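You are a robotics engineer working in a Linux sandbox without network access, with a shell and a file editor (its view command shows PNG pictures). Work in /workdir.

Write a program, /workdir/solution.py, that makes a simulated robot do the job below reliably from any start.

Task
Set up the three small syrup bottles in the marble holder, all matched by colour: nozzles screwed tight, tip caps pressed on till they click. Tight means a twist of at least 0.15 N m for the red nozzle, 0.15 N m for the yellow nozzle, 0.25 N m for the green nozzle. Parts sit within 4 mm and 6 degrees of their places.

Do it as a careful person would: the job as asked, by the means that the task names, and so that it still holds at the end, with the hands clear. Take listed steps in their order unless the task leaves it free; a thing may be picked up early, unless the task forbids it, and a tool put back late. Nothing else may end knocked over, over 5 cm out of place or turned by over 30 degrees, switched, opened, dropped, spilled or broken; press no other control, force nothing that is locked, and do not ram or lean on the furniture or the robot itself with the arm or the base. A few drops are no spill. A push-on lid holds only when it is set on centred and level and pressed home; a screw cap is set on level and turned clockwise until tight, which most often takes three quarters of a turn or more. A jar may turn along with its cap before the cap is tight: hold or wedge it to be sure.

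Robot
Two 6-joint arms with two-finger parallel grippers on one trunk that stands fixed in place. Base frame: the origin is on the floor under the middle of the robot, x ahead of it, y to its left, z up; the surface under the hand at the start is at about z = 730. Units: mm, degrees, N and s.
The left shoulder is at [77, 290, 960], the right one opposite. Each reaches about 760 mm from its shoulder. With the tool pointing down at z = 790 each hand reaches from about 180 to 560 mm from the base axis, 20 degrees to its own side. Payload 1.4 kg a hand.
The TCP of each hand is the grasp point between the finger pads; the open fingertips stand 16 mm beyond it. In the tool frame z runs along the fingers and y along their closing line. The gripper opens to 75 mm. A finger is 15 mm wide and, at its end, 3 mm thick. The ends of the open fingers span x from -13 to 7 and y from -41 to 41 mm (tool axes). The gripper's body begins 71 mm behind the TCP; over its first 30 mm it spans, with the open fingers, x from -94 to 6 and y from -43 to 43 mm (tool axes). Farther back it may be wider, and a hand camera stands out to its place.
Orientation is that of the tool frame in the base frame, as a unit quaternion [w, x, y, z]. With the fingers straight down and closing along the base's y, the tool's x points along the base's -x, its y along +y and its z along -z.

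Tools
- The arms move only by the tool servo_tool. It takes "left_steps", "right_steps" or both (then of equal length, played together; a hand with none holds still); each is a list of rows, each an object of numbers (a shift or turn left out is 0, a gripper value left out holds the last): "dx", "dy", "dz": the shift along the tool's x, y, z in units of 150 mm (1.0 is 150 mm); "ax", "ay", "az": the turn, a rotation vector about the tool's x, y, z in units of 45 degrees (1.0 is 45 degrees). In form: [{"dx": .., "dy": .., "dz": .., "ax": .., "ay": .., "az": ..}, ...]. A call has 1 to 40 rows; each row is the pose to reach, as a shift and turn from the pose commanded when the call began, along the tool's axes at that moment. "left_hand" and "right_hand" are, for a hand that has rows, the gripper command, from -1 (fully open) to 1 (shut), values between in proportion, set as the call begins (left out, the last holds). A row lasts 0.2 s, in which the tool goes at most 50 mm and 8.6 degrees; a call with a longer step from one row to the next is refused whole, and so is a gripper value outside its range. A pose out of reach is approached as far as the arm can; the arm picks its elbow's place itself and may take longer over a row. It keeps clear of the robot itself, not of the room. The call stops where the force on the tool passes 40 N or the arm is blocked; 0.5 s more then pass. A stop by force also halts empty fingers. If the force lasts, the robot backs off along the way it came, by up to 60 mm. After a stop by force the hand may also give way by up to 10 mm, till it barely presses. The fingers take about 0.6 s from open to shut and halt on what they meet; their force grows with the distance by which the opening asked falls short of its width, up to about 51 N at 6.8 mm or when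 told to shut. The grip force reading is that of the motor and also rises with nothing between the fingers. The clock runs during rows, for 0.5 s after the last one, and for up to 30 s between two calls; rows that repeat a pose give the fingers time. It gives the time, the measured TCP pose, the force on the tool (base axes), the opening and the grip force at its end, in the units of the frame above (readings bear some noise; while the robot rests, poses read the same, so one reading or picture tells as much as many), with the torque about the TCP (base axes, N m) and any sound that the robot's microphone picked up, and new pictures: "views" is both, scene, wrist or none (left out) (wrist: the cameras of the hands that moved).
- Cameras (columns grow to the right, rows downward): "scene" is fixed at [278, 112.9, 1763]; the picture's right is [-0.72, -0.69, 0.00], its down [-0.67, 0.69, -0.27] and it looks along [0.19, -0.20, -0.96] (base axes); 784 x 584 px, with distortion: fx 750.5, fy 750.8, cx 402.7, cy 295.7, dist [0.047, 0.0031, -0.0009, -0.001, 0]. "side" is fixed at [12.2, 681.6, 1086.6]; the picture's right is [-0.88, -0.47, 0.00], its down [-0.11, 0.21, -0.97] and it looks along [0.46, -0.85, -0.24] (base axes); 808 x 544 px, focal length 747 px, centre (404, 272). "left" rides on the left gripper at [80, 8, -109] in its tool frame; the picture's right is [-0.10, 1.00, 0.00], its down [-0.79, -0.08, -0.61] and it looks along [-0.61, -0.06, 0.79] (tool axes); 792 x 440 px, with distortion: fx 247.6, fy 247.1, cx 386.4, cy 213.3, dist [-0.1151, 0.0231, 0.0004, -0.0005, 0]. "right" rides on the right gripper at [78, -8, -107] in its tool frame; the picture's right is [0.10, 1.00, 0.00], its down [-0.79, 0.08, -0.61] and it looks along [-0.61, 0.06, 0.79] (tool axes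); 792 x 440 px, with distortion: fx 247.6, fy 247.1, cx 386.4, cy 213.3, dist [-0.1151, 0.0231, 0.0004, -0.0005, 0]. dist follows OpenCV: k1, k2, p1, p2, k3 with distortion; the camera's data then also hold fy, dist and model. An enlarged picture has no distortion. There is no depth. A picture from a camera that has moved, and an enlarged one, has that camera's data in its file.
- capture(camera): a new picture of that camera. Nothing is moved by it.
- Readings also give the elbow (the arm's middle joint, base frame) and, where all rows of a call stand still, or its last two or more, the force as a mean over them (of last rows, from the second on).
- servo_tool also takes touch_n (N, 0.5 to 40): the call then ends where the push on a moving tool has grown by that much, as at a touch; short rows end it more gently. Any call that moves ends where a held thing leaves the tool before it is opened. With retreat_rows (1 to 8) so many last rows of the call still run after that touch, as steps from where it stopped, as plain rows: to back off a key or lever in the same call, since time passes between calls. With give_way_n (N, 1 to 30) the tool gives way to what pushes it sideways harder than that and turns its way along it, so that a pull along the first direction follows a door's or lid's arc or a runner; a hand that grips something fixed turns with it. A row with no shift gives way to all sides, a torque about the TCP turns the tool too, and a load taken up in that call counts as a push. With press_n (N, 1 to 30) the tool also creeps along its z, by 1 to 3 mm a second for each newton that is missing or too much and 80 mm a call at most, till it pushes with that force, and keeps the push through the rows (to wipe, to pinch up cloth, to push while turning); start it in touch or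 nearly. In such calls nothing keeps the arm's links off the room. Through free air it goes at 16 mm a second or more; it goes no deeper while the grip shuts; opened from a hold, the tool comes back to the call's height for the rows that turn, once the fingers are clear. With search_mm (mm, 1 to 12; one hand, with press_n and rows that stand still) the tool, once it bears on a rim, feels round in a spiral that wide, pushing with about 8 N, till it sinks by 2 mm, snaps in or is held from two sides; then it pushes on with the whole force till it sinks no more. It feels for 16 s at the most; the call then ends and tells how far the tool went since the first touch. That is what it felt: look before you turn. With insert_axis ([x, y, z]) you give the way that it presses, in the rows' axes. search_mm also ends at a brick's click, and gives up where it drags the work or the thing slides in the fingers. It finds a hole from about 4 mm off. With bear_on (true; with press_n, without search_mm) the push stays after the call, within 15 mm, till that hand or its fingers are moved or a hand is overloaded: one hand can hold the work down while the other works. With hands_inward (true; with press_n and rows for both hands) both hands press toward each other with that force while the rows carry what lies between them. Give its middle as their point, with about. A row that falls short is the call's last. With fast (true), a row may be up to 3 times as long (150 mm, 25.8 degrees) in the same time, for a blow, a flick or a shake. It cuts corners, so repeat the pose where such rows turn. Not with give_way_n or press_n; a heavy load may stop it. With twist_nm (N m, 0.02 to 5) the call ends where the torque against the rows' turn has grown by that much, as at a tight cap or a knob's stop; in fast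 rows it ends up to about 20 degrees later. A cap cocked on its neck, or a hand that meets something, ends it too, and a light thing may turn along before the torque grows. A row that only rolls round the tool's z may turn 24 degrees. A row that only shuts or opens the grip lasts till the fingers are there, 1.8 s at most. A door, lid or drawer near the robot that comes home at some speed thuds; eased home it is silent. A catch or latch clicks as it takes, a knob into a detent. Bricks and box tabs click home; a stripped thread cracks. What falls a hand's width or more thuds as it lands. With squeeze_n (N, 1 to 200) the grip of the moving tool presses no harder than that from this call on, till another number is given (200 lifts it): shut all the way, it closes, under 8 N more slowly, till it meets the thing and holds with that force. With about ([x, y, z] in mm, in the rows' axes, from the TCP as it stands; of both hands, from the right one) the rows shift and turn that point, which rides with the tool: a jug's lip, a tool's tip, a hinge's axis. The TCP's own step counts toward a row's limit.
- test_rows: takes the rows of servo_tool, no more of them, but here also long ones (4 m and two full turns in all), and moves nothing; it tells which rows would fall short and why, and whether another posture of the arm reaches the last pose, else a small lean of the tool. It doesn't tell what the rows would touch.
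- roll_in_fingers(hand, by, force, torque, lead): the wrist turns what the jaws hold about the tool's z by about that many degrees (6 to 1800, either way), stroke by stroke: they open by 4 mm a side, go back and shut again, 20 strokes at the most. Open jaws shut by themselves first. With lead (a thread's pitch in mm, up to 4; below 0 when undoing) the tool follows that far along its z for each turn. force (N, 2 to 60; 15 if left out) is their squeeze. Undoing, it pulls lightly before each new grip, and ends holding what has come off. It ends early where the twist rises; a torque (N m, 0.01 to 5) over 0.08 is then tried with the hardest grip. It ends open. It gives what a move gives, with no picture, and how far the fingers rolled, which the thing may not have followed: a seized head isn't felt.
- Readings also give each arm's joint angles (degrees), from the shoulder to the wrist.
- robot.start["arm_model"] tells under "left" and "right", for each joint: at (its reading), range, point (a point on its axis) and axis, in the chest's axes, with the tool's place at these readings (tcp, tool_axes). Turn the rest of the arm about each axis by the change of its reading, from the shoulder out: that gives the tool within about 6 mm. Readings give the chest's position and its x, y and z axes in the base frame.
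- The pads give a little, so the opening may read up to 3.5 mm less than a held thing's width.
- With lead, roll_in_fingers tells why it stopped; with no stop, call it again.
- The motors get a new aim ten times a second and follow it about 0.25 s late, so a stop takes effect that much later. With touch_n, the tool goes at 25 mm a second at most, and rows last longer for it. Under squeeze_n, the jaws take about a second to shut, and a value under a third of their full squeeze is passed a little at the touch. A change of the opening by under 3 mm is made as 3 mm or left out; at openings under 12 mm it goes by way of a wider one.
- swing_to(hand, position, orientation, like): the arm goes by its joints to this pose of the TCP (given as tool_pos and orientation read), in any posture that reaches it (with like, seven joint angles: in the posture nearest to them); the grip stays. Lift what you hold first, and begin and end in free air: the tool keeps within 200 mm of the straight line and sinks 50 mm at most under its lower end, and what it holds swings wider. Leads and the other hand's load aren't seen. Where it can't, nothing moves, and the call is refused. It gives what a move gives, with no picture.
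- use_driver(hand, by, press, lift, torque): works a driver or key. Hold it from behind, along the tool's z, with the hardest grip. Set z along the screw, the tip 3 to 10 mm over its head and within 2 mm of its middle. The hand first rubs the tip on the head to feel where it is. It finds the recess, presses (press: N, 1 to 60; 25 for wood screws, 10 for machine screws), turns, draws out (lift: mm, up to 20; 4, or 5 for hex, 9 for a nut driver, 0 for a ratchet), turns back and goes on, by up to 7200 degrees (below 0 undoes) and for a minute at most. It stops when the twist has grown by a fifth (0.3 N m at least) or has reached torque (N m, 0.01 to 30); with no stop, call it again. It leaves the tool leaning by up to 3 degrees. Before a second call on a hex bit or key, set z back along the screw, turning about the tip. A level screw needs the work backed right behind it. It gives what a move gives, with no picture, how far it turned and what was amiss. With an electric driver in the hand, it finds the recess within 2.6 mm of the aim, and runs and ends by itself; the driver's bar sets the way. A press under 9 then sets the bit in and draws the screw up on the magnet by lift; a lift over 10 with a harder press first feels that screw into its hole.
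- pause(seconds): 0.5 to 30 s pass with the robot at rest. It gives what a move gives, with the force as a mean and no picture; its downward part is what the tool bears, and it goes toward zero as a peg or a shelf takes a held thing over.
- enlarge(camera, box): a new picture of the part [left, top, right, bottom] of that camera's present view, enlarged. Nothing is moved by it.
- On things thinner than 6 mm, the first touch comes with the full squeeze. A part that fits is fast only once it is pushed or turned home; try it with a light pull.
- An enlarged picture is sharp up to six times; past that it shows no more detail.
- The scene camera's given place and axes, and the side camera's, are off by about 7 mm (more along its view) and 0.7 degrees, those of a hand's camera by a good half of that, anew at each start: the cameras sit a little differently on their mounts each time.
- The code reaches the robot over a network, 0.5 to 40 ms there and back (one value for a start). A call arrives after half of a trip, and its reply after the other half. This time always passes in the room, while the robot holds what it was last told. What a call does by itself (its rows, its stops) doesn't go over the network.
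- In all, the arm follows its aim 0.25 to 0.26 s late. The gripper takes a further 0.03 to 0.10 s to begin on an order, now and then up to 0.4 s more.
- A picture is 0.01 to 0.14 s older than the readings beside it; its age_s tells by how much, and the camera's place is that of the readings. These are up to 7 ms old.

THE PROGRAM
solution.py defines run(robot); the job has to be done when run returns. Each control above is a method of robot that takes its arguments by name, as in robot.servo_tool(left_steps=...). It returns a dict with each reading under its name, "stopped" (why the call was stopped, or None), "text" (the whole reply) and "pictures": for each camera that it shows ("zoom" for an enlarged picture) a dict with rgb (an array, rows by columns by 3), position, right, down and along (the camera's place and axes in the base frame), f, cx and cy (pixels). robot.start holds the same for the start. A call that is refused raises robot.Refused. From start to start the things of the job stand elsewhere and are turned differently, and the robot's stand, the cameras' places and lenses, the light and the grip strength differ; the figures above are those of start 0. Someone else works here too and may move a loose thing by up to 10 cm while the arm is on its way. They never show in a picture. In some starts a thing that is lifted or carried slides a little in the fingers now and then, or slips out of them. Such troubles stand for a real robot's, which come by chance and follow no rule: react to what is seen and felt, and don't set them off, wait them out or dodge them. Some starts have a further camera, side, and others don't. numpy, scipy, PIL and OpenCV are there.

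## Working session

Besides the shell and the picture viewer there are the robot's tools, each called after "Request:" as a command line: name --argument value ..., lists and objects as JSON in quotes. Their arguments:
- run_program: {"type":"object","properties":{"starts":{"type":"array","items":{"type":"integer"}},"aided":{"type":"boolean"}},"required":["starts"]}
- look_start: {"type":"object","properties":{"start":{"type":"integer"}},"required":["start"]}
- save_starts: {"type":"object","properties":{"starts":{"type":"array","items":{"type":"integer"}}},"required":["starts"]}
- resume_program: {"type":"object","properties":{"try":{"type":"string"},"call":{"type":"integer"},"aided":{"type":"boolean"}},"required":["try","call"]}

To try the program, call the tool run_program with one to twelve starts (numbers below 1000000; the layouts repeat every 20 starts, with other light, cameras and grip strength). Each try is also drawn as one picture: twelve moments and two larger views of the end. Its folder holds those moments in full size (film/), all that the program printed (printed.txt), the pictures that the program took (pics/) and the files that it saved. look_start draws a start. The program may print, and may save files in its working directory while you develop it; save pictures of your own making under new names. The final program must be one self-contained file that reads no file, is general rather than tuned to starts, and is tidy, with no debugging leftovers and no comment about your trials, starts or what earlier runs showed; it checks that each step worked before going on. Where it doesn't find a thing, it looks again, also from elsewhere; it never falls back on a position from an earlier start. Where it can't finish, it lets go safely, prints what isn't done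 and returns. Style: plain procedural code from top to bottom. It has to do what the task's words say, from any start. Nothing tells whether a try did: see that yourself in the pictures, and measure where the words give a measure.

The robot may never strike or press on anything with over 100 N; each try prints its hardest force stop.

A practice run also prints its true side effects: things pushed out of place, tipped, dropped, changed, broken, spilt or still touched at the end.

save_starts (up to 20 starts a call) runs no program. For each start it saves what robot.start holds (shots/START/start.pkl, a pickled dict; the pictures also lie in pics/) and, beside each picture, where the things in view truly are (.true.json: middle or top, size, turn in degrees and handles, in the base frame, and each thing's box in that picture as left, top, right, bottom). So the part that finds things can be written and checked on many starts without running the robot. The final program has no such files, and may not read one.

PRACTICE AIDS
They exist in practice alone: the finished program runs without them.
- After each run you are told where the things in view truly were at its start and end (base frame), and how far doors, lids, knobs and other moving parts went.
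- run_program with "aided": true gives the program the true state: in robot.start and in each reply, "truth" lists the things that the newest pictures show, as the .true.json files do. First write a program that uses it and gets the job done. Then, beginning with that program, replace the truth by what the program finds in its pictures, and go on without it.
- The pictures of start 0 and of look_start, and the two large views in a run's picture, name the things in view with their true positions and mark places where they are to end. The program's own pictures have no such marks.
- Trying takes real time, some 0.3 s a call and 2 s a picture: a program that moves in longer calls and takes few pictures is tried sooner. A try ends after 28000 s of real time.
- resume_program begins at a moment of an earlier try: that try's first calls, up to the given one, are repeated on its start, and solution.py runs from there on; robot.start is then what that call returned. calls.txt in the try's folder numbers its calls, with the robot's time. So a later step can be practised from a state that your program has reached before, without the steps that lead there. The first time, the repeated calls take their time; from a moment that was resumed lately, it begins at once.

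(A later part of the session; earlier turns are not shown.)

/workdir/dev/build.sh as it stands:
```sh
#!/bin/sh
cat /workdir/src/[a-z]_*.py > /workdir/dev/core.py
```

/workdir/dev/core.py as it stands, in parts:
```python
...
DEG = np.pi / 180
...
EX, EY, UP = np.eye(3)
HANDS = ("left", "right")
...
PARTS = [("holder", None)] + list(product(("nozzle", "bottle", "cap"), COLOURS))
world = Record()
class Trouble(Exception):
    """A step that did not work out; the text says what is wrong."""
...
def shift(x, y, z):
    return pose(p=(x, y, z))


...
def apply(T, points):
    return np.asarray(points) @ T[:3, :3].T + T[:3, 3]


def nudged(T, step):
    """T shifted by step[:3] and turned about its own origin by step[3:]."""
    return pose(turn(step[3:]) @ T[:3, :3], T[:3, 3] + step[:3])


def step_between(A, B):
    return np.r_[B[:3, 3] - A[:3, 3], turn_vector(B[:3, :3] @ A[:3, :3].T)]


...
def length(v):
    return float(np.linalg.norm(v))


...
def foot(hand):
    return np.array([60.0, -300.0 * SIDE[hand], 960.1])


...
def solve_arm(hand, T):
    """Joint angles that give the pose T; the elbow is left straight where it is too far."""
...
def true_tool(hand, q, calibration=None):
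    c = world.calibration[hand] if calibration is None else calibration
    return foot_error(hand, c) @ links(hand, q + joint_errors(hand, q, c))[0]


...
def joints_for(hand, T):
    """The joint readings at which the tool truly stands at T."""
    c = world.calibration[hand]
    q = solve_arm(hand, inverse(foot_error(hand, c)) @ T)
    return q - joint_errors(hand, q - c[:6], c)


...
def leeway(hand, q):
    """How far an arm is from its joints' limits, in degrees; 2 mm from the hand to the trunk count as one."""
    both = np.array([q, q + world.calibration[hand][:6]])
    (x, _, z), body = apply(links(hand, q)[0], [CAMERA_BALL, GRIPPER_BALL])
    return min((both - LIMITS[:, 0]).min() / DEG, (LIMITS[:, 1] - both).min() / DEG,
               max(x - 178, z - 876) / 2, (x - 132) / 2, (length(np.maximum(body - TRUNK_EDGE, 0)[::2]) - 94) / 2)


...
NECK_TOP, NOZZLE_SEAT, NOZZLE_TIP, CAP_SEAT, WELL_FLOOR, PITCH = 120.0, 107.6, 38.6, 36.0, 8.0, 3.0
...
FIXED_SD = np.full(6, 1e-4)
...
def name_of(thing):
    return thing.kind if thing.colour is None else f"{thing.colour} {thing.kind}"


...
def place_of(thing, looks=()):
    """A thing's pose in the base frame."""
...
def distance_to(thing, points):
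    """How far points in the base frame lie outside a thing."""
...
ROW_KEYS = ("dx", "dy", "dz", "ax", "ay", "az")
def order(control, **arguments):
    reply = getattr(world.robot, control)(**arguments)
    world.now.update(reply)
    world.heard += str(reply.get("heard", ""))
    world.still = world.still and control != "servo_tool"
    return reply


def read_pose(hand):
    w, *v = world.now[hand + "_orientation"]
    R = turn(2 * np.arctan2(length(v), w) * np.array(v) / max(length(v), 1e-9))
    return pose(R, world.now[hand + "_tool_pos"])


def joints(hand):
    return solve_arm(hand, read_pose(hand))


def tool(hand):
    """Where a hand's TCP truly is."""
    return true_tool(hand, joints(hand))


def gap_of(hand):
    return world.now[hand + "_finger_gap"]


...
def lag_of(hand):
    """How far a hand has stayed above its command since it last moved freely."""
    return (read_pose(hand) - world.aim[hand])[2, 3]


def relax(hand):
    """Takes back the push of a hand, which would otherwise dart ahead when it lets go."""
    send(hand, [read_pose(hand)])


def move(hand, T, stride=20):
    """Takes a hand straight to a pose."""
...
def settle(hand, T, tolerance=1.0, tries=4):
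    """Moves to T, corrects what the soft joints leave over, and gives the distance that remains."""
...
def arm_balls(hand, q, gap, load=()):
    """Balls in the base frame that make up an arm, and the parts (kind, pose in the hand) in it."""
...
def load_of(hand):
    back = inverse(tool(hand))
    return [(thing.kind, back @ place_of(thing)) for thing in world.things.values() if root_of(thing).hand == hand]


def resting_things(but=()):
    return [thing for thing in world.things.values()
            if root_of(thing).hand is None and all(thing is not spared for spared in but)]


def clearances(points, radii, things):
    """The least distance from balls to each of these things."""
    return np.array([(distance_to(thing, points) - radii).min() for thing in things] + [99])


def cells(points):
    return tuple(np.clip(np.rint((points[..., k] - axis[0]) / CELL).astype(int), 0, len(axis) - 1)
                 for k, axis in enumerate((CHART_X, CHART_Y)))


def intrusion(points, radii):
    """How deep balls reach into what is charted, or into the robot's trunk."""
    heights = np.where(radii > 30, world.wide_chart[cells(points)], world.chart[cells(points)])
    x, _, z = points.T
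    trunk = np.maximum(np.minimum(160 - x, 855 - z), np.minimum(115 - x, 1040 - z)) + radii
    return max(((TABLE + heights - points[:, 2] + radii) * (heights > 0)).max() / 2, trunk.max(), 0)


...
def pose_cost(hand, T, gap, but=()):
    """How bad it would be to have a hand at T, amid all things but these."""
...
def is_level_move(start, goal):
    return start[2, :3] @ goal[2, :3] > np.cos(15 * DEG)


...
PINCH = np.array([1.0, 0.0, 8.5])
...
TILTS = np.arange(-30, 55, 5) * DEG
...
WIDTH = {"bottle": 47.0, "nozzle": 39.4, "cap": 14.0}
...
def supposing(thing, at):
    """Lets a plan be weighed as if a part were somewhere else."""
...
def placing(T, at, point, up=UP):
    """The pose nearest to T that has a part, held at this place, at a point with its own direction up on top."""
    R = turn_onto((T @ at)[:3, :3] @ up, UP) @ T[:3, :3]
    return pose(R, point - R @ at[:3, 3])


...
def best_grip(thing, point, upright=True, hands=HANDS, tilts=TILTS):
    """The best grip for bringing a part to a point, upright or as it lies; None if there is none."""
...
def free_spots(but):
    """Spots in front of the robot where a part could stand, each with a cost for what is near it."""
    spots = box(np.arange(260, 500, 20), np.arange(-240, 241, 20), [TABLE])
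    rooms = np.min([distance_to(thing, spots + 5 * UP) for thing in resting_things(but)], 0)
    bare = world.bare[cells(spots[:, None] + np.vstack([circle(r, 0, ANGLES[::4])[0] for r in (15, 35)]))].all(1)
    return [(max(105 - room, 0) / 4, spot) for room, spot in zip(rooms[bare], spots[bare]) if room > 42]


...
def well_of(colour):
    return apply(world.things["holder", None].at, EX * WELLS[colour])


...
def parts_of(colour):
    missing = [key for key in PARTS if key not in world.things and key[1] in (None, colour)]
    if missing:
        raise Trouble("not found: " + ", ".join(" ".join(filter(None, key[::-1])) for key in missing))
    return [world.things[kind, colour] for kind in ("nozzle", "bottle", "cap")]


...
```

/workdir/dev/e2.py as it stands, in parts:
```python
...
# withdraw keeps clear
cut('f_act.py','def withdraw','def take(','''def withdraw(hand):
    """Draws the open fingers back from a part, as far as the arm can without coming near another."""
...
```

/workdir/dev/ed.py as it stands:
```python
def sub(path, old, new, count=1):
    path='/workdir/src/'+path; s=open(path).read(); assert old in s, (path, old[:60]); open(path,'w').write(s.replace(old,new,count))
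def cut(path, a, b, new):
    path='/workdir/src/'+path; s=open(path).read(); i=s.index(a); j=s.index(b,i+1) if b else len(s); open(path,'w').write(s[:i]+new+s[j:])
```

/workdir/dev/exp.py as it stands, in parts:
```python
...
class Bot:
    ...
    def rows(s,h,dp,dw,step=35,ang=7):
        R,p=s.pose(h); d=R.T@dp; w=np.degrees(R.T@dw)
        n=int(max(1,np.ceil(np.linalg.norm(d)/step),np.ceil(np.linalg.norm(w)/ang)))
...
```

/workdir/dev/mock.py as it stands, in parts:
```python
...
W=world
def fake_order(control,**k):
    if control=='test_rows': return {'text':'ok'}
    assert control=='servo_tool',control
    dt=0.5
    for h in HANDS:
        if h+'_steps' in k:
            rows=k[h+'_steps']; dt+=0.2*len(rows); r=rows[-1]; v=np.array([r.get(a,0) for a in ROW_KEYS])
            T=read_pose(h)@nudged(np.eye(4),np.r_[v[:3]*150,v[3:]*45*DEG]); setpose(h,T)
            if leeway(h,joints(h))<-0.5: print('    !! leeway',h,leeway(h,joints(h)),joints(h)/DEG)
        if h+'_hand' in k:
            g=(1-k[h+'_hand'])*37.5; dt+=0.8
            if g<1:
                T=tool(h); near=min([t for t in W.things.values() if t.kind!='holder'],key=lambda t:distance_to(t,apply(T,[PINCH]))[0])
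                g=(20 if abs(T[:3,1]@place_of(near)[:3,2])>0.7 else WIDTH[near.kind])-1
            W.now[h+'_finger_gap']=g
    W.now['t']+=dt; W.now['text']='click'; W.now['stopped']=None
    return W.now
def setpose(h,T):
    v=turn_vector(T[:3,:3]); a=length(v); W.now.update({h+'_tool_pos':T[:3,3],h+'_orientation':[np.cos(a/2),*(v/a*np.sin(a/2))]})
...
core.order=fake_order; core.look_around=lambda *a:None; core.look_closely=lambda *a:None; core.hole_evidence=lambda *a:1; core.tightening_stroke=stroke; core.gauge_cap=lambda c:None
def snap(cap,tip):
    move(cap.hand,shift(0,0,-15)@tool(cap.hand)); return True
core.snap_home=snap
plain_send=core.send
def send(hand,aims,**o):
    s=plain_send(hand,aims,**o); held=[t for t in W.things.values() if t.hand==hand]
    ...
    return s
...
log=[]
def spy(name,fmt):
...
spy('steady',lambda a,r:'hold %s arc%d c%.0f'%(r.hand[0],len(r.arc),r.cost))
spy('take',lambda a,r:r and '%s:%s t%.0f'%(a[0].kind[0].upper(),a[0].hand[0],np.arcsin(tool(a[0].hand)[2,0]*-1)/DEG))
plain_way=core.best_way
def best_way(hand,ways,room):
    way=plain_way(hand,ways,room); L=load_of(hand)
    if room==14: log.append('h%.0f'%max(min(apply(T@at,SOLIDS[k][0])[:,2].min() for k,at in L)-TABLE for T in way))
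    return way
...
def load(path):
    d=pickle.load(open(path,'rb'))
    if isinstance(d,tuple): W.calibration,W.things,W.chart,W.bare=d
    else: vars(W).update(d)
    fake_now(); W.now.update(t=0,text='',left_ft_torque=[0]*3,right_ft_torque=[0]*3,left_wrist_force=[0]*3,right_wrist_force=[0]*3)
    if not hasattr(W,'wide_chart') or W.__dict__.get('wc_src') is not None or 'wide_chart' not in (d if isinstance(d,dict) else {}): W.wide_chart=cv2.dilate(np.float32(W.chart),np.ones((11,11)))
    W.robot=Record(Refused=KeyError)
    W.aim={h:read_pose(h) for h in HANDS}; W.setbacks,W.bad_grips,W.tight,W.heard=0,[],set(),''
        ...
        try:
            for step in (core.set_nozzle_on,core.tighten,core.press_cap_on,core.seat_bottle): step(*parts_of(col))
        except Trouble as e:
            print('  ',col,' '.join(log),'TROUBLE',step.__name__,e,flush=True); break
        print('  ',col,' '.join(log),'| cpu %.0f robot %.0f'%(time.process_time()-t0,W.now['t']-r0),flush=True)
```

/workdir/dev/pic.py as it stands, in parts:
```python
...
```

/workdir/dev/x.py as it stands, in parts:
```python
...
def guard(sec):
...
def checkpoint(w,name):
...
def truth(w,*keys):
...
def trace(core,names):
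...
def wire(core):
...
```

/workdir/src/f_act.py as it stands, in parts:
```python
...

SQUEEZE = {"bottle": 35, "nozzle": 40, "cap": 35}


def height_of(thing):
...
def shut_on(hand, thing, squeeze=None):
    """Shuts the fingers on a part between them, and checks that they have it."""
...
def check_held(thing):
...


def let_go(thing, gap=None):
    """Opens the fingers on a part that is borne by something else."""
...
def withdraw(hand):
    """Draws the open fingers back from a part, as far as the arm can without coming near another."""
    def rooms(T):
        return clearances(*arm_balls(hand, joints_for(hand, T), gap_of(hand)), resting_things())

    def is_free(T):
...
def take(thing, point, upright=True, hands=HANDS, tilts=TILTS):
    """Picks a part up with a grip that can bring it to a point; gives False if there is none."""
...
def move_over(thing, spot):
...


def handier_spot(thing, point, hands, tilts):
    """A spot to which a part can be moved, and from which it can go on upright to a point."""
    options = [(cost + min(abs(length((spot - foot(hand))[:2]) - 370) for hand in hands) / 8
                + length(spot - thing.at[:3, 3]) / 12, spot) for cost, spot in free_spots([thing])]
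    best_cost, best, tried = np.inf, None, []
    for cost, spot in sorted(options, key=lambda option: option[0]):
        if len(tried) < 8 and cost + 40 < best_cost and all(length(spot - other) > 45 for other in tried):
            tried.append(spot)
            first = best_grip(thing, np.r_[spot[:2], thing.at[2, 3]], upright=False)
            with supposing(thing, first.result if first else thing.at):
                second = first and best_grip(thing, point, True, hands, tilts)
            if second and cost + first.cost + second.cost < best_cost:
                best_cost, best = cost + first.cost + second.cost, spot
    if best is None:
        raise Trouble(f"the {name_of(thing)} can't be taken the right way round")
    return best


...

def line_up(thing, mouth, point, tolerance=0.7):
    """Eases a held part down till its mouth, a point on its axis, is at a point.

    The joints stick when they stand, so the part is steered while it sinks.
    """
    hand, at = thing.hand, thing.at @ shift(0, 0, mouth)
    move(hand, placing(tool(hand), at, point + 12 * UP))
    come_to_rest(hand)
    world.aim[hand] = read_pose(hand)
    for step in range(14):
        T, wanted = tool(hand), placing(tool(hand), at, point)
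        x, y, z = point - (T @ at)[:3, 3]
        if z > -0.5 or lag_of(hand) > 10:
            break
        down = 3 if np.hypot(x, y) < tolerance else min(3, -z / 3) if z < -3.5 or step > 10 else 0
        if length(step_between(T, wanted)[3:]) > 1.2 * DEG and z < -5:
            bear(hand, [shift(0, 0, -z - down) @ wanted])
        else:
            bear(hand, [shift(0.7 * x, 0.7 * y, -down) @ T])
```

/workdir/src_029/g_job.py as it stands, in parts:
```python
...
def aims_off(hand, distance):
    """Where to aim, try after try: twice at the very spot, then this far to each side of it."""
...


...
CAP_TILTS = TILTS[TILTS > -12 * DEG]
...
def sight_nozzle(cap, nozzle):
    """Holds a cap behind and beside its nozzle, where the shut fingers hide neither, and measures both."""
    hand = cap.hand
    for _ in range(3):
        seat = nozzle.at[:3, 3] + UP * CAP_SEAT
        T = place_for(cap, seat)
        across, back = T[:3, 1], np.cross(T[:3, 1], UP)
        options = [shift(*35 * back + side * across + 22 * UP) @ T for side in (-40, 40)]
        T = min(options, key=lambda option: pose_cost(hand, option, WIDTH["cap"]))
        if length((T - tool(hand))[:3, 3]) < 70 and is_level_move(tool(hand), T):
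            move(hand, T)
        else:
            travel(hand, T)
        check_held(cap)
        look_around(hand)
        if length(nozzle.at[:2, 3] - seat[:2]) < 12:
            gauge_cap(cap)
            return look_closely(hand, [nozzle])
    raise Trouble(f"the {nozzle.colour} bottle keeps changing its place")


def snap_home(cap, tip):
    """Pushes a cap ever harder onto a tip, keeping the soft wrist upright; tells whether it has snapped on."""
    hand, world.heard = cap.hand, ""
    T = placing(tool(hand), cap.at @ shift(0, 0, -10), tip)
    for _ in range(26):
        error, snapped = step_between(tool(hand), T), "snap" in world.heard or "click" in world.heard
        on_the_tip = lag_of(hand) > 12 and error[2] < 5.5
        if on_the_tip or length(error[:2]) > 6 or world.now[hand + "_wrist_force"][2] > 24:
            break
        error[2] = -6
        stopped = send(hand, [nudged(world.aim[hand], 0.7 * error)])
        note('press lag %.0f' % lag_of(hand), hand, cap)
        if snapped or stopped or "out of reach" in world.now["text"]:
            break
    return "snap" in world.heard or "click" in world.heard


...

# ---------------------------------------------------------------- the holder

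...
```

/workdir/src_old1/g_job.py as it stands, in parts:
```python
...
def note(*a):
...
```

```bash
cd /workdir/dev; cat > e3.py <<'E'
from ed import *
cut('f_act.py','def handier_spot','def line_up','''def handier_spot(thing, point, hands, tilts, worst):
    """A spot by way of which a part can come upright to a point, with grips that cost less than worst, or None."""
    options = [(cost + min(abs(length((spot - foot(hand))[:2]) - 370) for hand in hands) / 8
                + length(spot - thing.at[:3, 3]) / 12, spot) for cost, spot in free_spots([thing])]
    best_cost, best, tried = np.inf, None, []
    for cost, spot in sorted(options, key=lambda option: option[0]):
        if len(tried) < 8 and cost + 40 < best_cost and all(length(spot - other) > 45 for other in tried):
            tried.append(spot)
            first = best_grip(thing, np.r_[spot[:2], thing.at[2, 3]], upright=False)
            with supposing(thing, first.result if first else thing.at):
                second = first and first.cost < worst and best_grip(thing, point, True, hands, tilts)
            if second and second.cost < worst and cost + first.cost + second.cost < best_cost:
                best_cost, best = cost + first.cost + second.cost, spot
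    return best


def fetch(thing, point, hands=HANDS, tilts=TILTS):
    """Picks a part up so that it can stand at a point; if that is awkward, it is first moved to a handier spot."""
    for _ in range(4):
        grip = best_grip(thing, point, True, hands, tilts)
        cost = grip.cost if grip else np.inf
        spot = handier_spot(thing, point, hands, tilts, cost - 12) if cost > AWKWARD else None
        if spot is not None:
            move_over(thing, spot)
        elif grip is None:
            break
        elif take(thing, point, True, hands, tilts):
            return thing.hand
    raise Trouble(f"the {name_of(thing)} can't be taken the right way round")


''')
sub('f_act.py','SQUEEZE = {"bottle": 35, "nozzle": 40, "cap": 35}\n','SQUEEZE = {"bottle": 35, "nozzle": 40, "cap": 35}\nAWKWARD = 42.0\n')
cut('g_job.py','def snap_home','# ---------------------------------------------------------------- the holder','''def has_clicked():
    return "snap" in world.heard or "click" in world.heard


def push_home(cap, tip):
    """Pushes a cap ever harder onto a tip, keeping the soft wrist upright; tells whether the tip has gone in."""
    hand, world.heard = cap.hand, ""
    T = placing(tool(hand), cap.at @ shift(0, 0, -10), tip)
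    for _ in range(26):
        error, clicked = step_between(tool(hand), T), has_clicked()
        if lag_of(hand) > 12 and error[2] < 5.5 or length(error[:2]) > 6:
            return False
        stopped = send(hand, [nudged(world.aim[hand], 0.7 * np.r_[error[:2], -6, error[3:]])])
        note('press lag %.0f' % lag_of(hand), hand, cap)
        if clicked or stopped or "out of reach" in world.now["text"] or world.now[hand + "_wrist_force"][2] > 24:
            break
    return error[2] > 5.5


def pinch_higher(cap, tip):
    """Lets a cap settle on its tip and takes it again by its upper end, so that the fingers clear the nozzle."""
    hand, origin = cap.hand, cap.origin
    let_go(cap, 22)
    cap.at[:3, 3] = tip
    settle(hand, shift(*tip + 5 * UP - apply(tool(hand), PINCH)) @ tool(hand), 1, 2)
    shut_on(hand, cap)
    cap.origin = origin


def press_cap_on(nozzle, bottle, cap):
    """Sets a tip cap on its nozzle, and presses till it is heard to click."""
    hand = fetch(cap, nozzle.at[:3, 3] + UP * CAP_SEAT, tilts=CAP_TILTS)
    note('fetched', hand, cap)
    for attempt in range(6):
        sight_nozzle(cap, nozzle)
        note('sighted fit %.2f along %.1f' % (cap.fit, (cap.at[:3, 3] - PINCH) @ cap.at[:3, 2]), hand, cap)
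        tip = nozzle.at[:3, 3] + UP * NOZZLE_TIP + aims_off(hand, 2.2)[attempt]
        line_up(cap, -10, tip + 2.5 * UP)
        note('cap lined', hand, cap)
        if push_home(cap, tip) and not has_clicked():
            pinch_higher(cap, tip)
            note('pinched higher', hand, cap)
            push_home(cap, tip)
        if has_clicked():
            let_go(cap, 30)
            cap.bearer, cap.at, cap.sd = nozzle, shift(0, 0, CAP_SEAT), FIXED_SD
            return withdraw(hand)
        relax(hand)
        move(hand, shift(0, 0, tip[2] + 24 - place_of(cap)[2, 3]) @ tool(hand))
        check_held(cap)
    raise Trouble(f"the {name_of(cap)} doesn't click on")


''')
sub('g_job.py','''        if length((T - tool(hand))[:3, 3]) < 70 and is_level_move(tool(hand), T):
''','''        near = length(step_between(tool(hand), T) * np.repeat((1, 100), 3)) < 70
        if near and pose_cost(hand, T, WIDTH["cap"]) < np.inf:
''')
sub('g_job.py','''        options = [shift(*35 * back + side * across + 22 * UP) @ T for side in (-40, 40)]
        T = min(options, key=lambda option: pose_cost(hand, option, WIDTH["cap"]))
''','''        options = [shift(*way * back + side * across + rise * UP) @ T
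                   for way, rise in ((35, 22), (15, 22), (15, 45)) for side in (-40, 40)]
        T = options[np.argmin([pose_cost(hand, option, WIDTH["cap"]) + k // 2 * 10
                               for k, option in enumerate(options)])]
''')
E
python e3.py && sh build.sh
python - <<'E'
s=open('/workdir/dev/mock.py').read()
s=s.replace("    assert control=='servo_tool',control\n","    if control=='pause': W.now['t']+=1.1; return W.now\n    assert control=='servo_tool',control\n")
s=s.replace("            T=read_pose(h)@nudged","            for rr in rows[::2]+rows[-1:]: watch(h,read_pose(h)@nudged(np.eye(4),np.array([rr.get(a,0) for a in ROW_KEYS])*np.repeat((150,45*DEG),3)))\n            T=read_pose(h)@nudged")
s=s.replace("def setpose(h,T):","""near={}
def watch(h,T):
    q=solve_arm(h,T); pts,r=arm_balls(h,q,gap_of(h),load_of(h)); tcp=true_tool(h,q)[:3,3]
    for t in resting_things():
        d=distance_to(t,pts)-r
        if t.colour==W.colour or (t.kind=='holder' and W.step=='seat_bottle'): d=d[r>0]
        if d.min()<6: near[W.step,name_of(t)]=min(near.get((W.step,name_of(t)),99),d.min())
    i=intrusion(pts,r)
    if i>8: near[W.step,'chart']=min(near.get((W.step,'chart'),99),-i)
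def setpose(h,T):""",1)
s=s.replace("""def snap(cap,tip):
    move(cap.hand,shift(0,0,-15)@tool(cap.hand)); return True
core.snap_home=snap""","""def snap(cap,tip):
    move(cap.hand,shift(0,0,-15)@tool(cap.hand)); W.heard='snap'; log.append('lee%.0f'%leeway(cap.hand,joints(cap.hand))); return True
core.push_home=snap""")
s=s.replace("spy('take',lambda a,r:r and '%s:%s t%.0f'%(a[0].kind[0].upper(),a[0].hand[0],np.arcsin(tool(a[0].hand)[2,0]*-1)/DEG))",
"last=[None]\nspy('best_grip',lambda a,r:last.__setitem__(0,r))\nspy('take',lambda a,r:r and '%s:%s t%.0f c%.0f'%(a[0].kind[0].upper(),a[0].hand[0],np.arcsin(tool(a[0].hand)[2,0]*-1)/DEG,last[0].cost))")
s=s.replace("    if room==14: log","    if not way: log.append('NOWAY%d'%room)\n    elif room==14: log")
s=s.replace("core.seat_bottle): step(*parts_of(col))","core.seat_bottle): W.step,W.colour=step.__name__,col; step(*parts_of(col))")
s=s.replace("W.now['t']-r0),flush=True)","W.now['t']-r0),{k:round(v) for k,v in near.items()} or '',flush=True); near.clear()")
s=s.replace("    W.robot=Record(Refused=KeyError)","    W.robot=Record(Refused=KeyError); W.still=True")
open('/workdir/dev/mock.py','w').write(s)
E
cd /workdir/dev; (timeout 560 python mock.py 0 w0.pkl w2.pkl w5.pkl w6.pkl w7.pkl ../runs/029_start9/c1.pkl ../runs/029_start14/c1.pkl > m1.txt 2>&1 &) ; timeout 560 python mock.py 0 w12.pkl w13.pkl w17.pkl w18.pkl ../runs/029_start10/c1.pkl ../runs/029_start11/c1.pkl  ../runs/026_start8/c1.pkl > m2.txt 2>&1; sleep 5; cat m1.txt m2.txt
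```

```text
== w0.pkl holder [517.  56.] 32
   green B:l t-0 c8 h11 MOVE bottle->(300,60) N:r t0 c12 h135 hold r arc5 c45 C:r t0 c8 h9 MOVE cap->(400,-160) C:r t-5 c15 lee13 N:l t25 c11 h51 | cpu 32 robot 223 {('tighten', 'yellow nozzle'): 5}
   yellow B:l t-0 c6 h11 MOVE bottle->(300,40) N:r t0 c11 h135 hold r arc5 c31 C:r t-5 c10 h9 MOVE cap->(380,-120) C:r t-5 c16 lee11 N:l t20 c9 h50 | cpu 25 robot 217 
   red B:l t-0 c6 h11 MOVE bottle->(320,-100) N:r t-0 c14 h135 hold r arc5 c20 C:r t20 c17 lee11 N:r t20 c9 h50 | cpu 24 robot 184 {('tighten', 'chart'): -23, ('press_cap_on', 'chart'): -23}
== w2.pkl holder [558.   1.] 95
   red B:l t0 c7 h10 MOVE bottle->(380,0) N:r t-0 c12 h134 hold l arc6 c15 C:r t-5 c22 lee11 N:r t25 c11 h50 | cpu 16 robot 201 
   yellow B:l t0 c8 h10 MOVE bottle->(380,0) N:r t-0 c11 h134 hold l arc6 c15 C:r t20 c13 h9 MOVE cap->(360,-160) C:r t-5 c16 lee11 N:r t30 c13 h50 | cpu 25 robot 245 
   green B:l t-15 c12 h10 MOVE bottle->(380,0) N:r t-0 c12 h134 hold l arc6 c15 C:r t35 c14 lee20 N:l t25 c11 h50 | cpu 18 robot 214 
== w5.pkl holder [638.   2.] 75
   green B:l t-10 c11 h11 MOVE bottle->(380,0) N:r t0 c13 h134 hold l arc6 c15 C:r t45 c21 h9 MOVE cap->(420,-240) C:r t-5 c16 lee14 N:l t45 c15 h49 | cpu 16 robot 251 
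   yellow B:l t0 c6 h12 MOVE bottle->(380,0) N:r t0 c14 h135 hold l arc6 c15 C:r t35 c15 lee20 N:r t45 c16 h49 | cpu 23 robot 215 
   red B:l t0 c7 h11 MOVE bottle->(380,0) N:r t0 c13 h135 hold l arc6 c15 C:r t35 c12 lee20 N:r t35 c14 h49 | cpu 21 robot 217 
== w6.pkl holder [514.   8.] 170
   red B:l t-0 c5 h10 MOVE bottle->(400,120) N:r t0 c8 h24 MOVE nozzle->(360,-60) N:l t-0 c13 h134 hold r arc6 c17 C:r t0 c15 lee14 N:l t35 c13 h50 | cpu 28 robot 233 {('tighten', 'chart'): -12, ('press_cap_on', 'chart'): -14}
   yellow B:l t-0 c7 h10 MOVE bottle->(400,120) N:l t-0 c14 h134 hold r arc6 c17 C:r t0 c16 lee15 N:l t20 c10 h50 | cpu 21 robot 198 {('tighten', 'chart'): -12, ('press_cap_on', 'chart'): -12, ('seat_bottle', 'chart'): -12}
   green B:l t30 c13 h50 MOVE bottle->(440,-140) N:r t0 c13 h134 hold l arc6 c17 C:r t35 c15 h9 MOVE cap->(420,-240) C:r t35 c11 lee19 N:r t15 c10 h50 | cpu 19 robot 231 
== w7.pkl holder [539.  41.] 7
   green B:l t0 c8 h19 MOVE bottle->(340,-60) N:r t0 c13 h134 hold r arc5 c21 C:r t45 c19 h9 MOVE cap->(440,-100) C:r t-10 c23 lee11 N:r t50 c14 h50 | cpu 24 robot 226 
   yellow B:l t0 c7 h21 MOVE bottle->(340,-60) N:r t0 c14 h134 hold r arc5 c21 C:r t35 c16 h9 MOVE cap->(440,-100) C:l t30 c15 lee14 N:l t25 c12 h50 | cpu 22 robot 237 
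   red B:l t0 c6 h10 MOVE bottle->(340,-60) N:r t0 c13 h134 hold r arc5 c21 C:l t35 c15 lee19 N:r t20 c9 h50 | cpu 18 robot 194 
== ../runs/029_start9/c1.pkl holder [676. -11.] -92
   red B:l t0 c7 h11 MOVE bottle->(420,100) N:r t-0 c9 h10 MOVE nozzle->(480,0) N:l t0 c28 h134 hold r arc6 c21 C:r t-0 c25 lee14 N:l t50 c18 h50 | cpu 38 robot 249 {('press_cap_on', 'yellow nozzle'): 6}
   yellow B:l t0 c6 h10 MOVE bottle->(420,100) N:l t0 c14 h134 N:l t0 c7 h10 MOVE nozzle->(380,0) hold l arc6 c16 C:r t35 c14 lee17 N:r t50 c17 h50 | cpu 27 robot 218 {('tighten', 'chart'): -9, ('press_cap_on', 'chart'): -9}
   green B:l t25 c14 h11 MOVE bottle->(380,0) N:r t-0 c14 h134 hold l arc6 c16 C:r t30 c15 h9 MOVE cap->(400,-140) C:r t-5 c16 lee12 N:r t45 c15 h50 | cpu 28 robot 235 {('tighten', 'chart'): -9, ('press_cap_on', 'chart'): -9}
== ../runs/029_start14/c1.pkl holder [502. 108.] -83
   green B:r t0 c8 h11 MOVE bottle->(280,-220) N:r t0 c12 h134 hold l arc5 c20 C:r t5 c9 h24 MOVE cap->(320,-40) C:l t-0 c16 lee18 N:r t30 c9 h49 | cpu 33 robot 252 
   yellow B:l t30 c15 h10 MOVE bottle->(280,-240) N:r t0 c13 h133 hold l arc6 c17 C:r t35 c12 lee22 N:r t40 c11 h49 | cpu 39 robot 227 
   red B:l t-0 c4 h10 MOVE bottle->(340,60) N:r t0 c14 h134 hold l arc5 c20 C:r t-25 c10 h9 MOVE cap->(320,-60) C:l t25 c15 lee12 N:l t5 c7 h49 | cpu 20 robot 238 
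== w12.pkl holder [557. 155.] -1
   green B:l t25 c13 h45 MOVE bottle->(360,40) N:r t20 c13 h9 MOVE nozzle->(420,-200) N:r t0 c12 h133 hold l arc7 c17 C:r t0 c12 h156 lee13 N:l t35 c12 h49 | cpu 23 robot 249 
   yellow B:l t-0 c9 h45 MOVE bottle->(360,40) N:l t0 c14 h133 hold l arc7 c17 C:r t30 c16 h9 MOVE cap->(420,-220) C:r t-5 c15 lee12 N:l t20 c10 h49 | cpu 28 robot 222 
   red B:l t0 c6 h10 MOVE bottle->(300,120) N:r t0 c8 h10 MOVE nozzle->(300,0) N:l t0 c12 h134 hold l arc5 c21 C:r t35 c13 lee18 N:l t5 c6 h50 | cpu 23 robot 225 
== w13.pkl holder [633. -67.] 92
   red B:l t0 c6 h11 MOVE bottle->(380,20) N:r t25 c11 h52 MOVE nozzle->(400,160) N:l t0 c12 h135 hold l arc7 c15 C:r t-5 c15 lee14 N:r t35 c14 h50 | cpu 34 robot 230 
   yellow B:l t0 c8 h10 MOVE bottle->(380,20) N:r t0 c7 h10 MOVE nozzle->(360,-100) N:l t-0 c14 h134 hold l arc7 c15 C:r t35 c13 lee18 N:r t40 c15 h50 | cpu 28 robot 232 
   green B:l t-10 c11 h11 MOVE bottle->(380,0) N:r t-0 c14 h134 hold r arc6 c16 C:r t30 c23 h8 MOVE cap->(420,-220) C:r t35 c12 lee20 N:l t45 c15 h50 | cpu 27 robot 241 {('tighten', 'chart'): -9, ('press_cap_on', 'chart'): -10}
== w17.pkl holder [497. 107.] 158
   red B:l t-0 c4 h11 MOVE bottle->(380,20) N:r t0 c8 h23 MOVE nozzle->(300,-60) N:l t-0 c13 h134 hold l arc7 c15 C:r t-5 c14 lee13 N:l t25 c11 h50 | cpu 13 robot 239 
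   yellow B:l t-0 c8 h45 MOVE bottle->(380,20) N:l t-0 c14 h133 hold l arc7 c15 C:r t45 c18 h9 MOVE cap->(420,-200) C:r t35 c12 lee20 N:l t10 c9 h50 | cpu 14 robot 228 
   green B:l t-0 c8 h42 MOVE bottle->(380,0) N:r t30 c15 h10 MOVE nozzle->(400,-140) N:r t0 c13 h134 hold l arc6 c16 C:l t20 c13 h52 MOVE cap->(400,-140) C:l t35 c15 lee18 N:l t-0 c8 h50 | cpu 27 robot 266 
== w18.pkl holder [617. 182.] 91
   red B:l t0 c6 h11 MOVE bottle->(400,80) N:r t0 c8 h10 MOVE nozzle->(300,20) N:l t0 c12 h135 hold r arc6 c20 C:r t35 c12 lee19 N:l t35 c13 h50 | cpu 45 robot 228 
   yellow B:l t0 c5 h10 MOVE bottle->(320,100) N:l t0 c13 h134 N:l t0 c6 h10 MOVE nozzle->(380,0) hold r arc6 c17 C:l t40 c18 lee22 N:l t30 c12 h50 | cpu 20 robot 217 
   green B:l t-0 c8 h10 MOVE bottle->(380,0) N:r t0 c14 h134 hold r arc6 c17 C:r t45 c18 h44 MOVE cap->(400,140) C:l t-5 c16 lee14 N:l t30 c12 h50 | cpu 24 robot 240 
== ../runs/029_start10/c1.pkl holder [479.  54.] -9
   green B:l t-0 c7 h10 MOVE bottle->(280,-20) N:r t0 c13 h134 hold r arc5 c28 C:r t30 c14 lee15 N:r t40 c13 h50 | cpu 27 robot 194 
   yellow B:l t-0 c5 h48 MOVE bottle->(400,-20) N:r t0 c7 h10 MOVE nozzle->(260,-20) N:l t-0 c14 h133 hold l arc5 c18 C:r t5 c9 h9 MOVE cap->(480,-180) C:r t-5 c17 lee12 N:l t0 c8 h50 | cpu 21 robot 266 
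   red B:l t-5 c6 h10 MOVE bottle->(420,-80) N:r t0 c11 h133 hold l arc6 c15 C:r t30 c11 lee13 N:r t20 c10 h49 | cpu 15 robot 203 
== ../runs/029_start11/c1.pkl holder [473.  -2.] -61
   green B:l t0 c7 h32 MOVE bottle->(400,-40) N:r t-0 c12 h133 hold l arc6 c33 C:r t-5 c17 lee11 N:r t-10 c9 h49 | cpu 25 robot 207 {('tighten', 'red nozzle'): 2, ('seat_bottle', 'chart'): -9}
   yellow B:l t20 c12 h47 MOVE bottle->(400,-120) N:r t-20 c11 h10 MOVE nozzle->(260,20) N:r t0 c12 h133 hold l arc6 c18 C:r t-10 c15 lee11 N:r t15 c9 h49 | cpu 30 robot 230 {('tighten', 'chart'): -11, ('press_cap_on', 'chart'): -11}
   red B:l t0 c5 h10 MOVE bottle->(300,100) N:l t0 c13 h134 hold l arc5 c23 C:r t35 c11 lee18 N:l t5 c7 h49 | cpu 23 robot 200 
== ../runs/026_start8/c1.pkl holder [467. -39.] 179
   red B:l t-0 c5 h10 MOVE bottle->(300,100) N:r t0 c4 h10 MOVE nozzle->(280,0) N:l t-0 c12 h134 hold l arc5 c20 C:r t-5 c15 lee17 N:l t35 c12 h49 | cpu 24 robot 230 
   yellow B:l t0 c9 h10 MOVE bottle->(300,100) N:l t0 c15 h134 hold l arc5 c20 C:r t35 c13 lee19 N:l t20 c9 h49 | cpu 21 robot 209 
   green N:r t0 c7 h10 MOVE nozzle->(280,0) N:l t0 c12 h134 hold r arc6 c16 C:r t35 c15 h8 MOVE cap->(420,-200) C:r t0 c15 lee17 N:l t-0 c8 h49 | cpu 29 robot 242 
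```

```bash
cd /workdir/dev; cat > t42.py <<'E'
import mock
from mock import *
plain=mock.watch
def watch(h,T):
    q=solve_arm(h,T); pts,r=arm_balls(h,q,gap_of(h),load_of(h))
    i=intrusion(pts,r)
    if i>12:
        hs=np.where(r>30,W.wide_chart[cells(pts)],W.chart[cells(pts)]); d=(TABLE+hs-pts[:,2]+r)*(hs>0); k=d.argmax()
        print(W.step,h,true_tool(h,q)[:3,3].round(),'i %.0f'%i,'ball',pts[k].round(),r[k],'chart',hs[k],'d',d[k].round(), [f.name for f in traceback.extract_stack()[1:-4]])
mock.watch=watch
load('w0.pkl')
for col in sorted(COLOURS,key=lambda c:-well_of(c)[0]):
    for step in (core.set_nozzle_on,core.tighten,core.press_cap_on,core.seat_bottle): W.step,W.colour=step.__name__,col; step(*parts_of(col))
im=cv2.applyColorMap(np.uint8(np.clip(W.chart*2,0,255)),cv2.COLORMAP_JET)[::-1,::-1]
cv2.imwrite('v1.png',np.vstack([cv2.resize(im,None,fx=4,fy=4,interpolation=0),cv2.resize(cv2.imread('../start0/pics/000_scene.png'),(1040,775))]))
E
timeout 300 python t42.py | cut -c1-220
```

```text
tighten right [ 320. -146.  824.] i 23 ball [ 389. -321.  836.] 41.0 chart 110.0 d 45.0 ['tighten', 'withdraw', 'move', 'follow', 'bear']
tighten right [ 320. -146.  824.] i 23 ball [ 389. -321.  836.] 41.0 chart 110.0 d 45.0 ['tighten', 'withdraw', 'move', 'follow', 'bear']
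press_cap_on right [ 320. -146.  824.] i 23 ball [ 389. -321.  836.] 41.0 chart 110.0 d 45.0 ['press_cap_on', 'fetch', 'g']
press_cap_on right [ 320. -146.  824.] i 23 ball [ 389. -321.  836.] 41.0 chart 110.0 d 45.0 ['press_cap_on', 'fetch', 'g']
press_cap_on right [ 320. -146.  826.] i 21 ball [ 389. -321.  838.] 41.0 chart 110.0 d 43.0 ['press_cap_on', 'fetch', 'g', 'take', 'travel', 'follow', 'bear']
press_cap_on right [ 320. -146.  838.] i 15 ball [ 390. -321.  850.] 41.0 chart 110.0 d 31.0 ['press_cap_on', 'fetch', 'g', 'take', 'travel', 'follow', 'bear']
```

View /workdir/dev/v1.png

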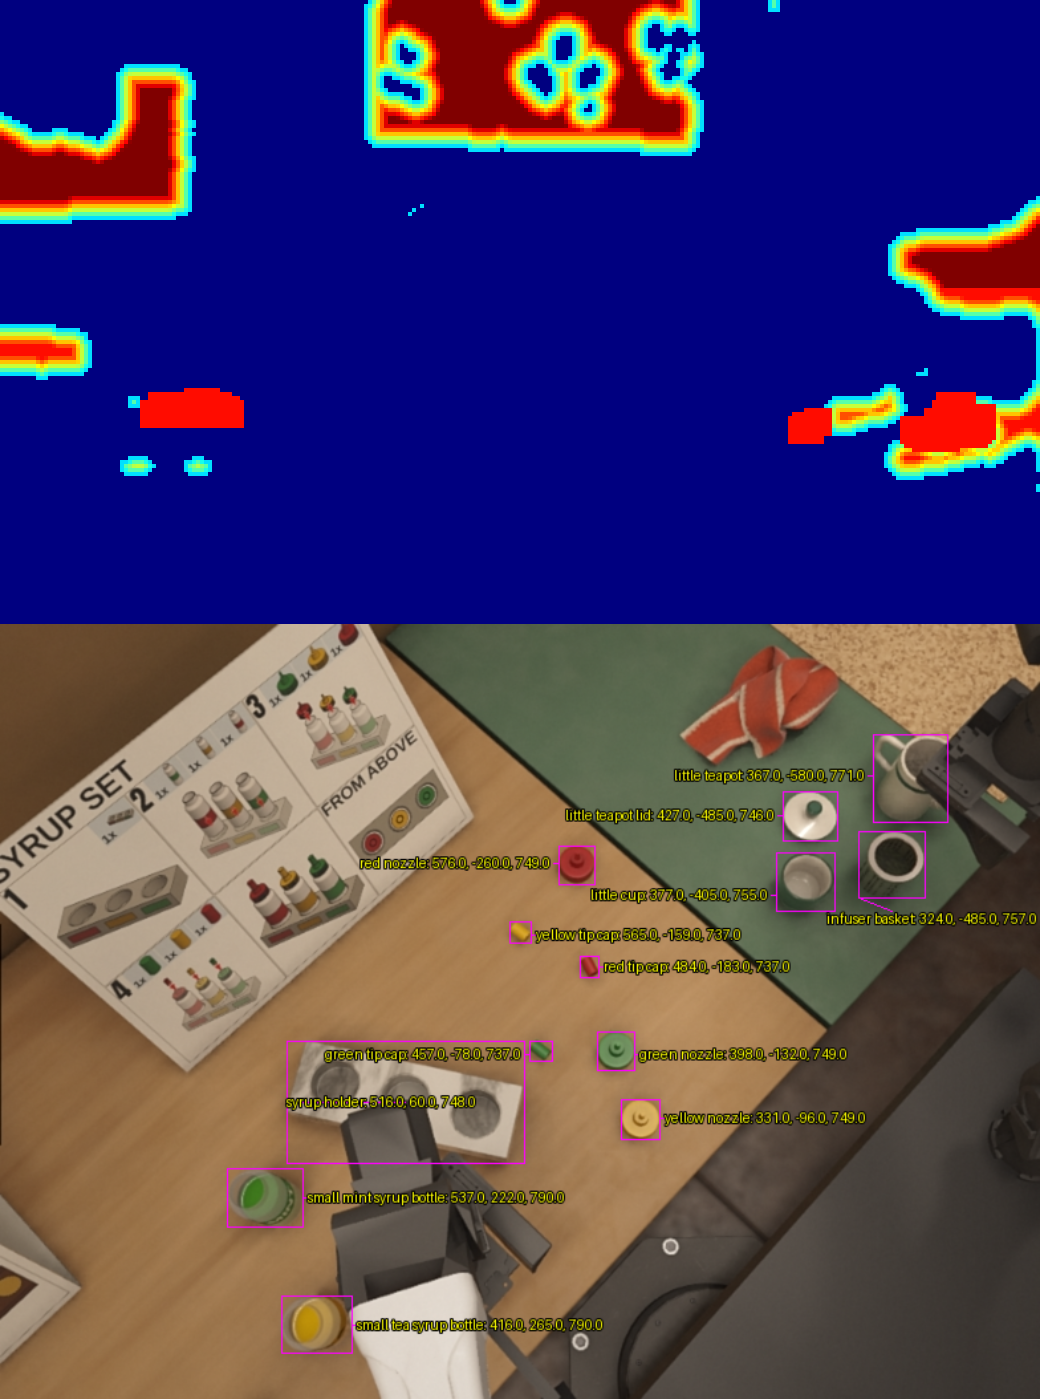

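```bash
cd /workdir/dev; cat > e4.py <<'E'
from ed import *
sub('f_act.py','''        return clearances(*arm_balls(hand, joints_for(hand, T), gap_of(hand)), resting_things())
''','''        balls = arm_balls(hand, joints_for(hand, T), gap_of(hand))
        return np.r_[clearances(*balls, resting_things()), 10 - intrusion(*balls)]
''')
sub('f_act.py','AWKWARD = 42.0','AWKWARD = 34.0')
E
python e4.py; sh build.sh; cd ../runs; for r in 026_* 029_*; do echo "== $r"; grep -h "Setback" $r/log.txt | sort | uniq -c | cut -c1-150; grep -h "stopped:\|thud" $r/log.txt | sed 's/\[[0-9]*\]//' | grep -v "twist" | sort | uniq -c | cut -c1-200 | head -5; done
```

```text
== 026_start0
      2 Setback: the green bottle can't be held
      6 Setback: the red cap can't be taken the right way round
      1 Setback: the right hand doesn't get round the yellow cap
      2 Setback: the yellow bottle can't be held
      3 Setback: the yellow nozzle isn't seen where it should be
== 026_start1
      1 Setback: the yellow bottle isn't seen where it should be
      1 Setback: the yellow cap doesn't click on
== 026_start4
      4 Setback: the green bottle isn't seen where it should be
      1 Setback: the holder isn't seen where it should be
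      1 Setback: the left hand was stopped on its way: stopped in row 7 (left hand): the held thing left the tool; the commanded pose is now the measu
      1 Setback: the red bottle isn't seen where it should be
      1 Setback: there is no room to work on the green bottle
      1     servo_tool {} stopped: stopped in row 7 (left hand): the held thing left the tool; the commanded pose is now the measured one
== 026_start8
      1 Setback: no free way for the left hand
      2 Setback: the green bottle isn't seen where it should be
      1 Setback: the holder isn't seen where it should be
== 029_start10
      1 Setback: no free way for the left hand
      1 Setback: no free way for the right hand
      1 Setback: the holder isn't seen where it should be
      2 Setback: the red cap doesn't click on
      1 Setback: the red nozzle isn't seen where it should be
      2 Setback: the right hand can't bring the red cap to its place
      1 Setback: the right hand was stopped on its way: out of reach
      3 Setback: the yellow cap isn't seen where it should be
      1 Setback: the yellow nozzle isn't seen where it should be
== 029_start11
      3 Setback: no free way for the left hand
      4 Setback: no free way for the right hand
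      1 Setback: the green nozzle isn't seen where it should be
      1 Setback: there is no room to work on the yellow bottle
== 029_start14
      6 Setback: no free way for the right hand
      1 Setback: the yellow bottle isn't seen where it should be
== 029_start9
      4 Setback: no free way for the left hand
      2 Setback: no free way for the right hand
      1 Setback: the holder isn't seen where it should be
      1 Setback: the red nozzle can't be taken the right way round
      1 Setback: the red nozzle isn't seen where it should be
      1 Setback: the yellow cap doesn't click on
```

```bash
cd /workdir; cat > dev/full.py <<'E'
import sys; sys.path.insert(0,'/workdir/dev')
from x import *
import core; wire(core)
from core import *
trace(core,['back_out','look_again','find_everything','pinch_higher'])
class Enough(Exception): pass
def run(robot):
    guard(3600)
    count=[0]
    def keep(name):
        f=getattr(core,name)
        def g(*a):
            count[0]+=1; checkpoint(world,'c%d'%count[0])
            if world.setbacks>=4 or world.now['t']>1500: raise Enough()
            return f(*a)
        setattr(core,name,g)
    for n in ('set_nozzle_on','tighten','press_cap_on','seat_bottle','back_out'): keep(n)
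    try: core.run(robot)
    except Enough: print('ABORTED')
    order('capture',camera='scene')
    print('END t%.0f'%world.now['t'],truth(world,*PARTS))
E
sh dev/build.sh; cp dev/full.py solution.py; python -m pyflakes dev/core.py 2>/dev/null | head
```

```text
(no output)
```

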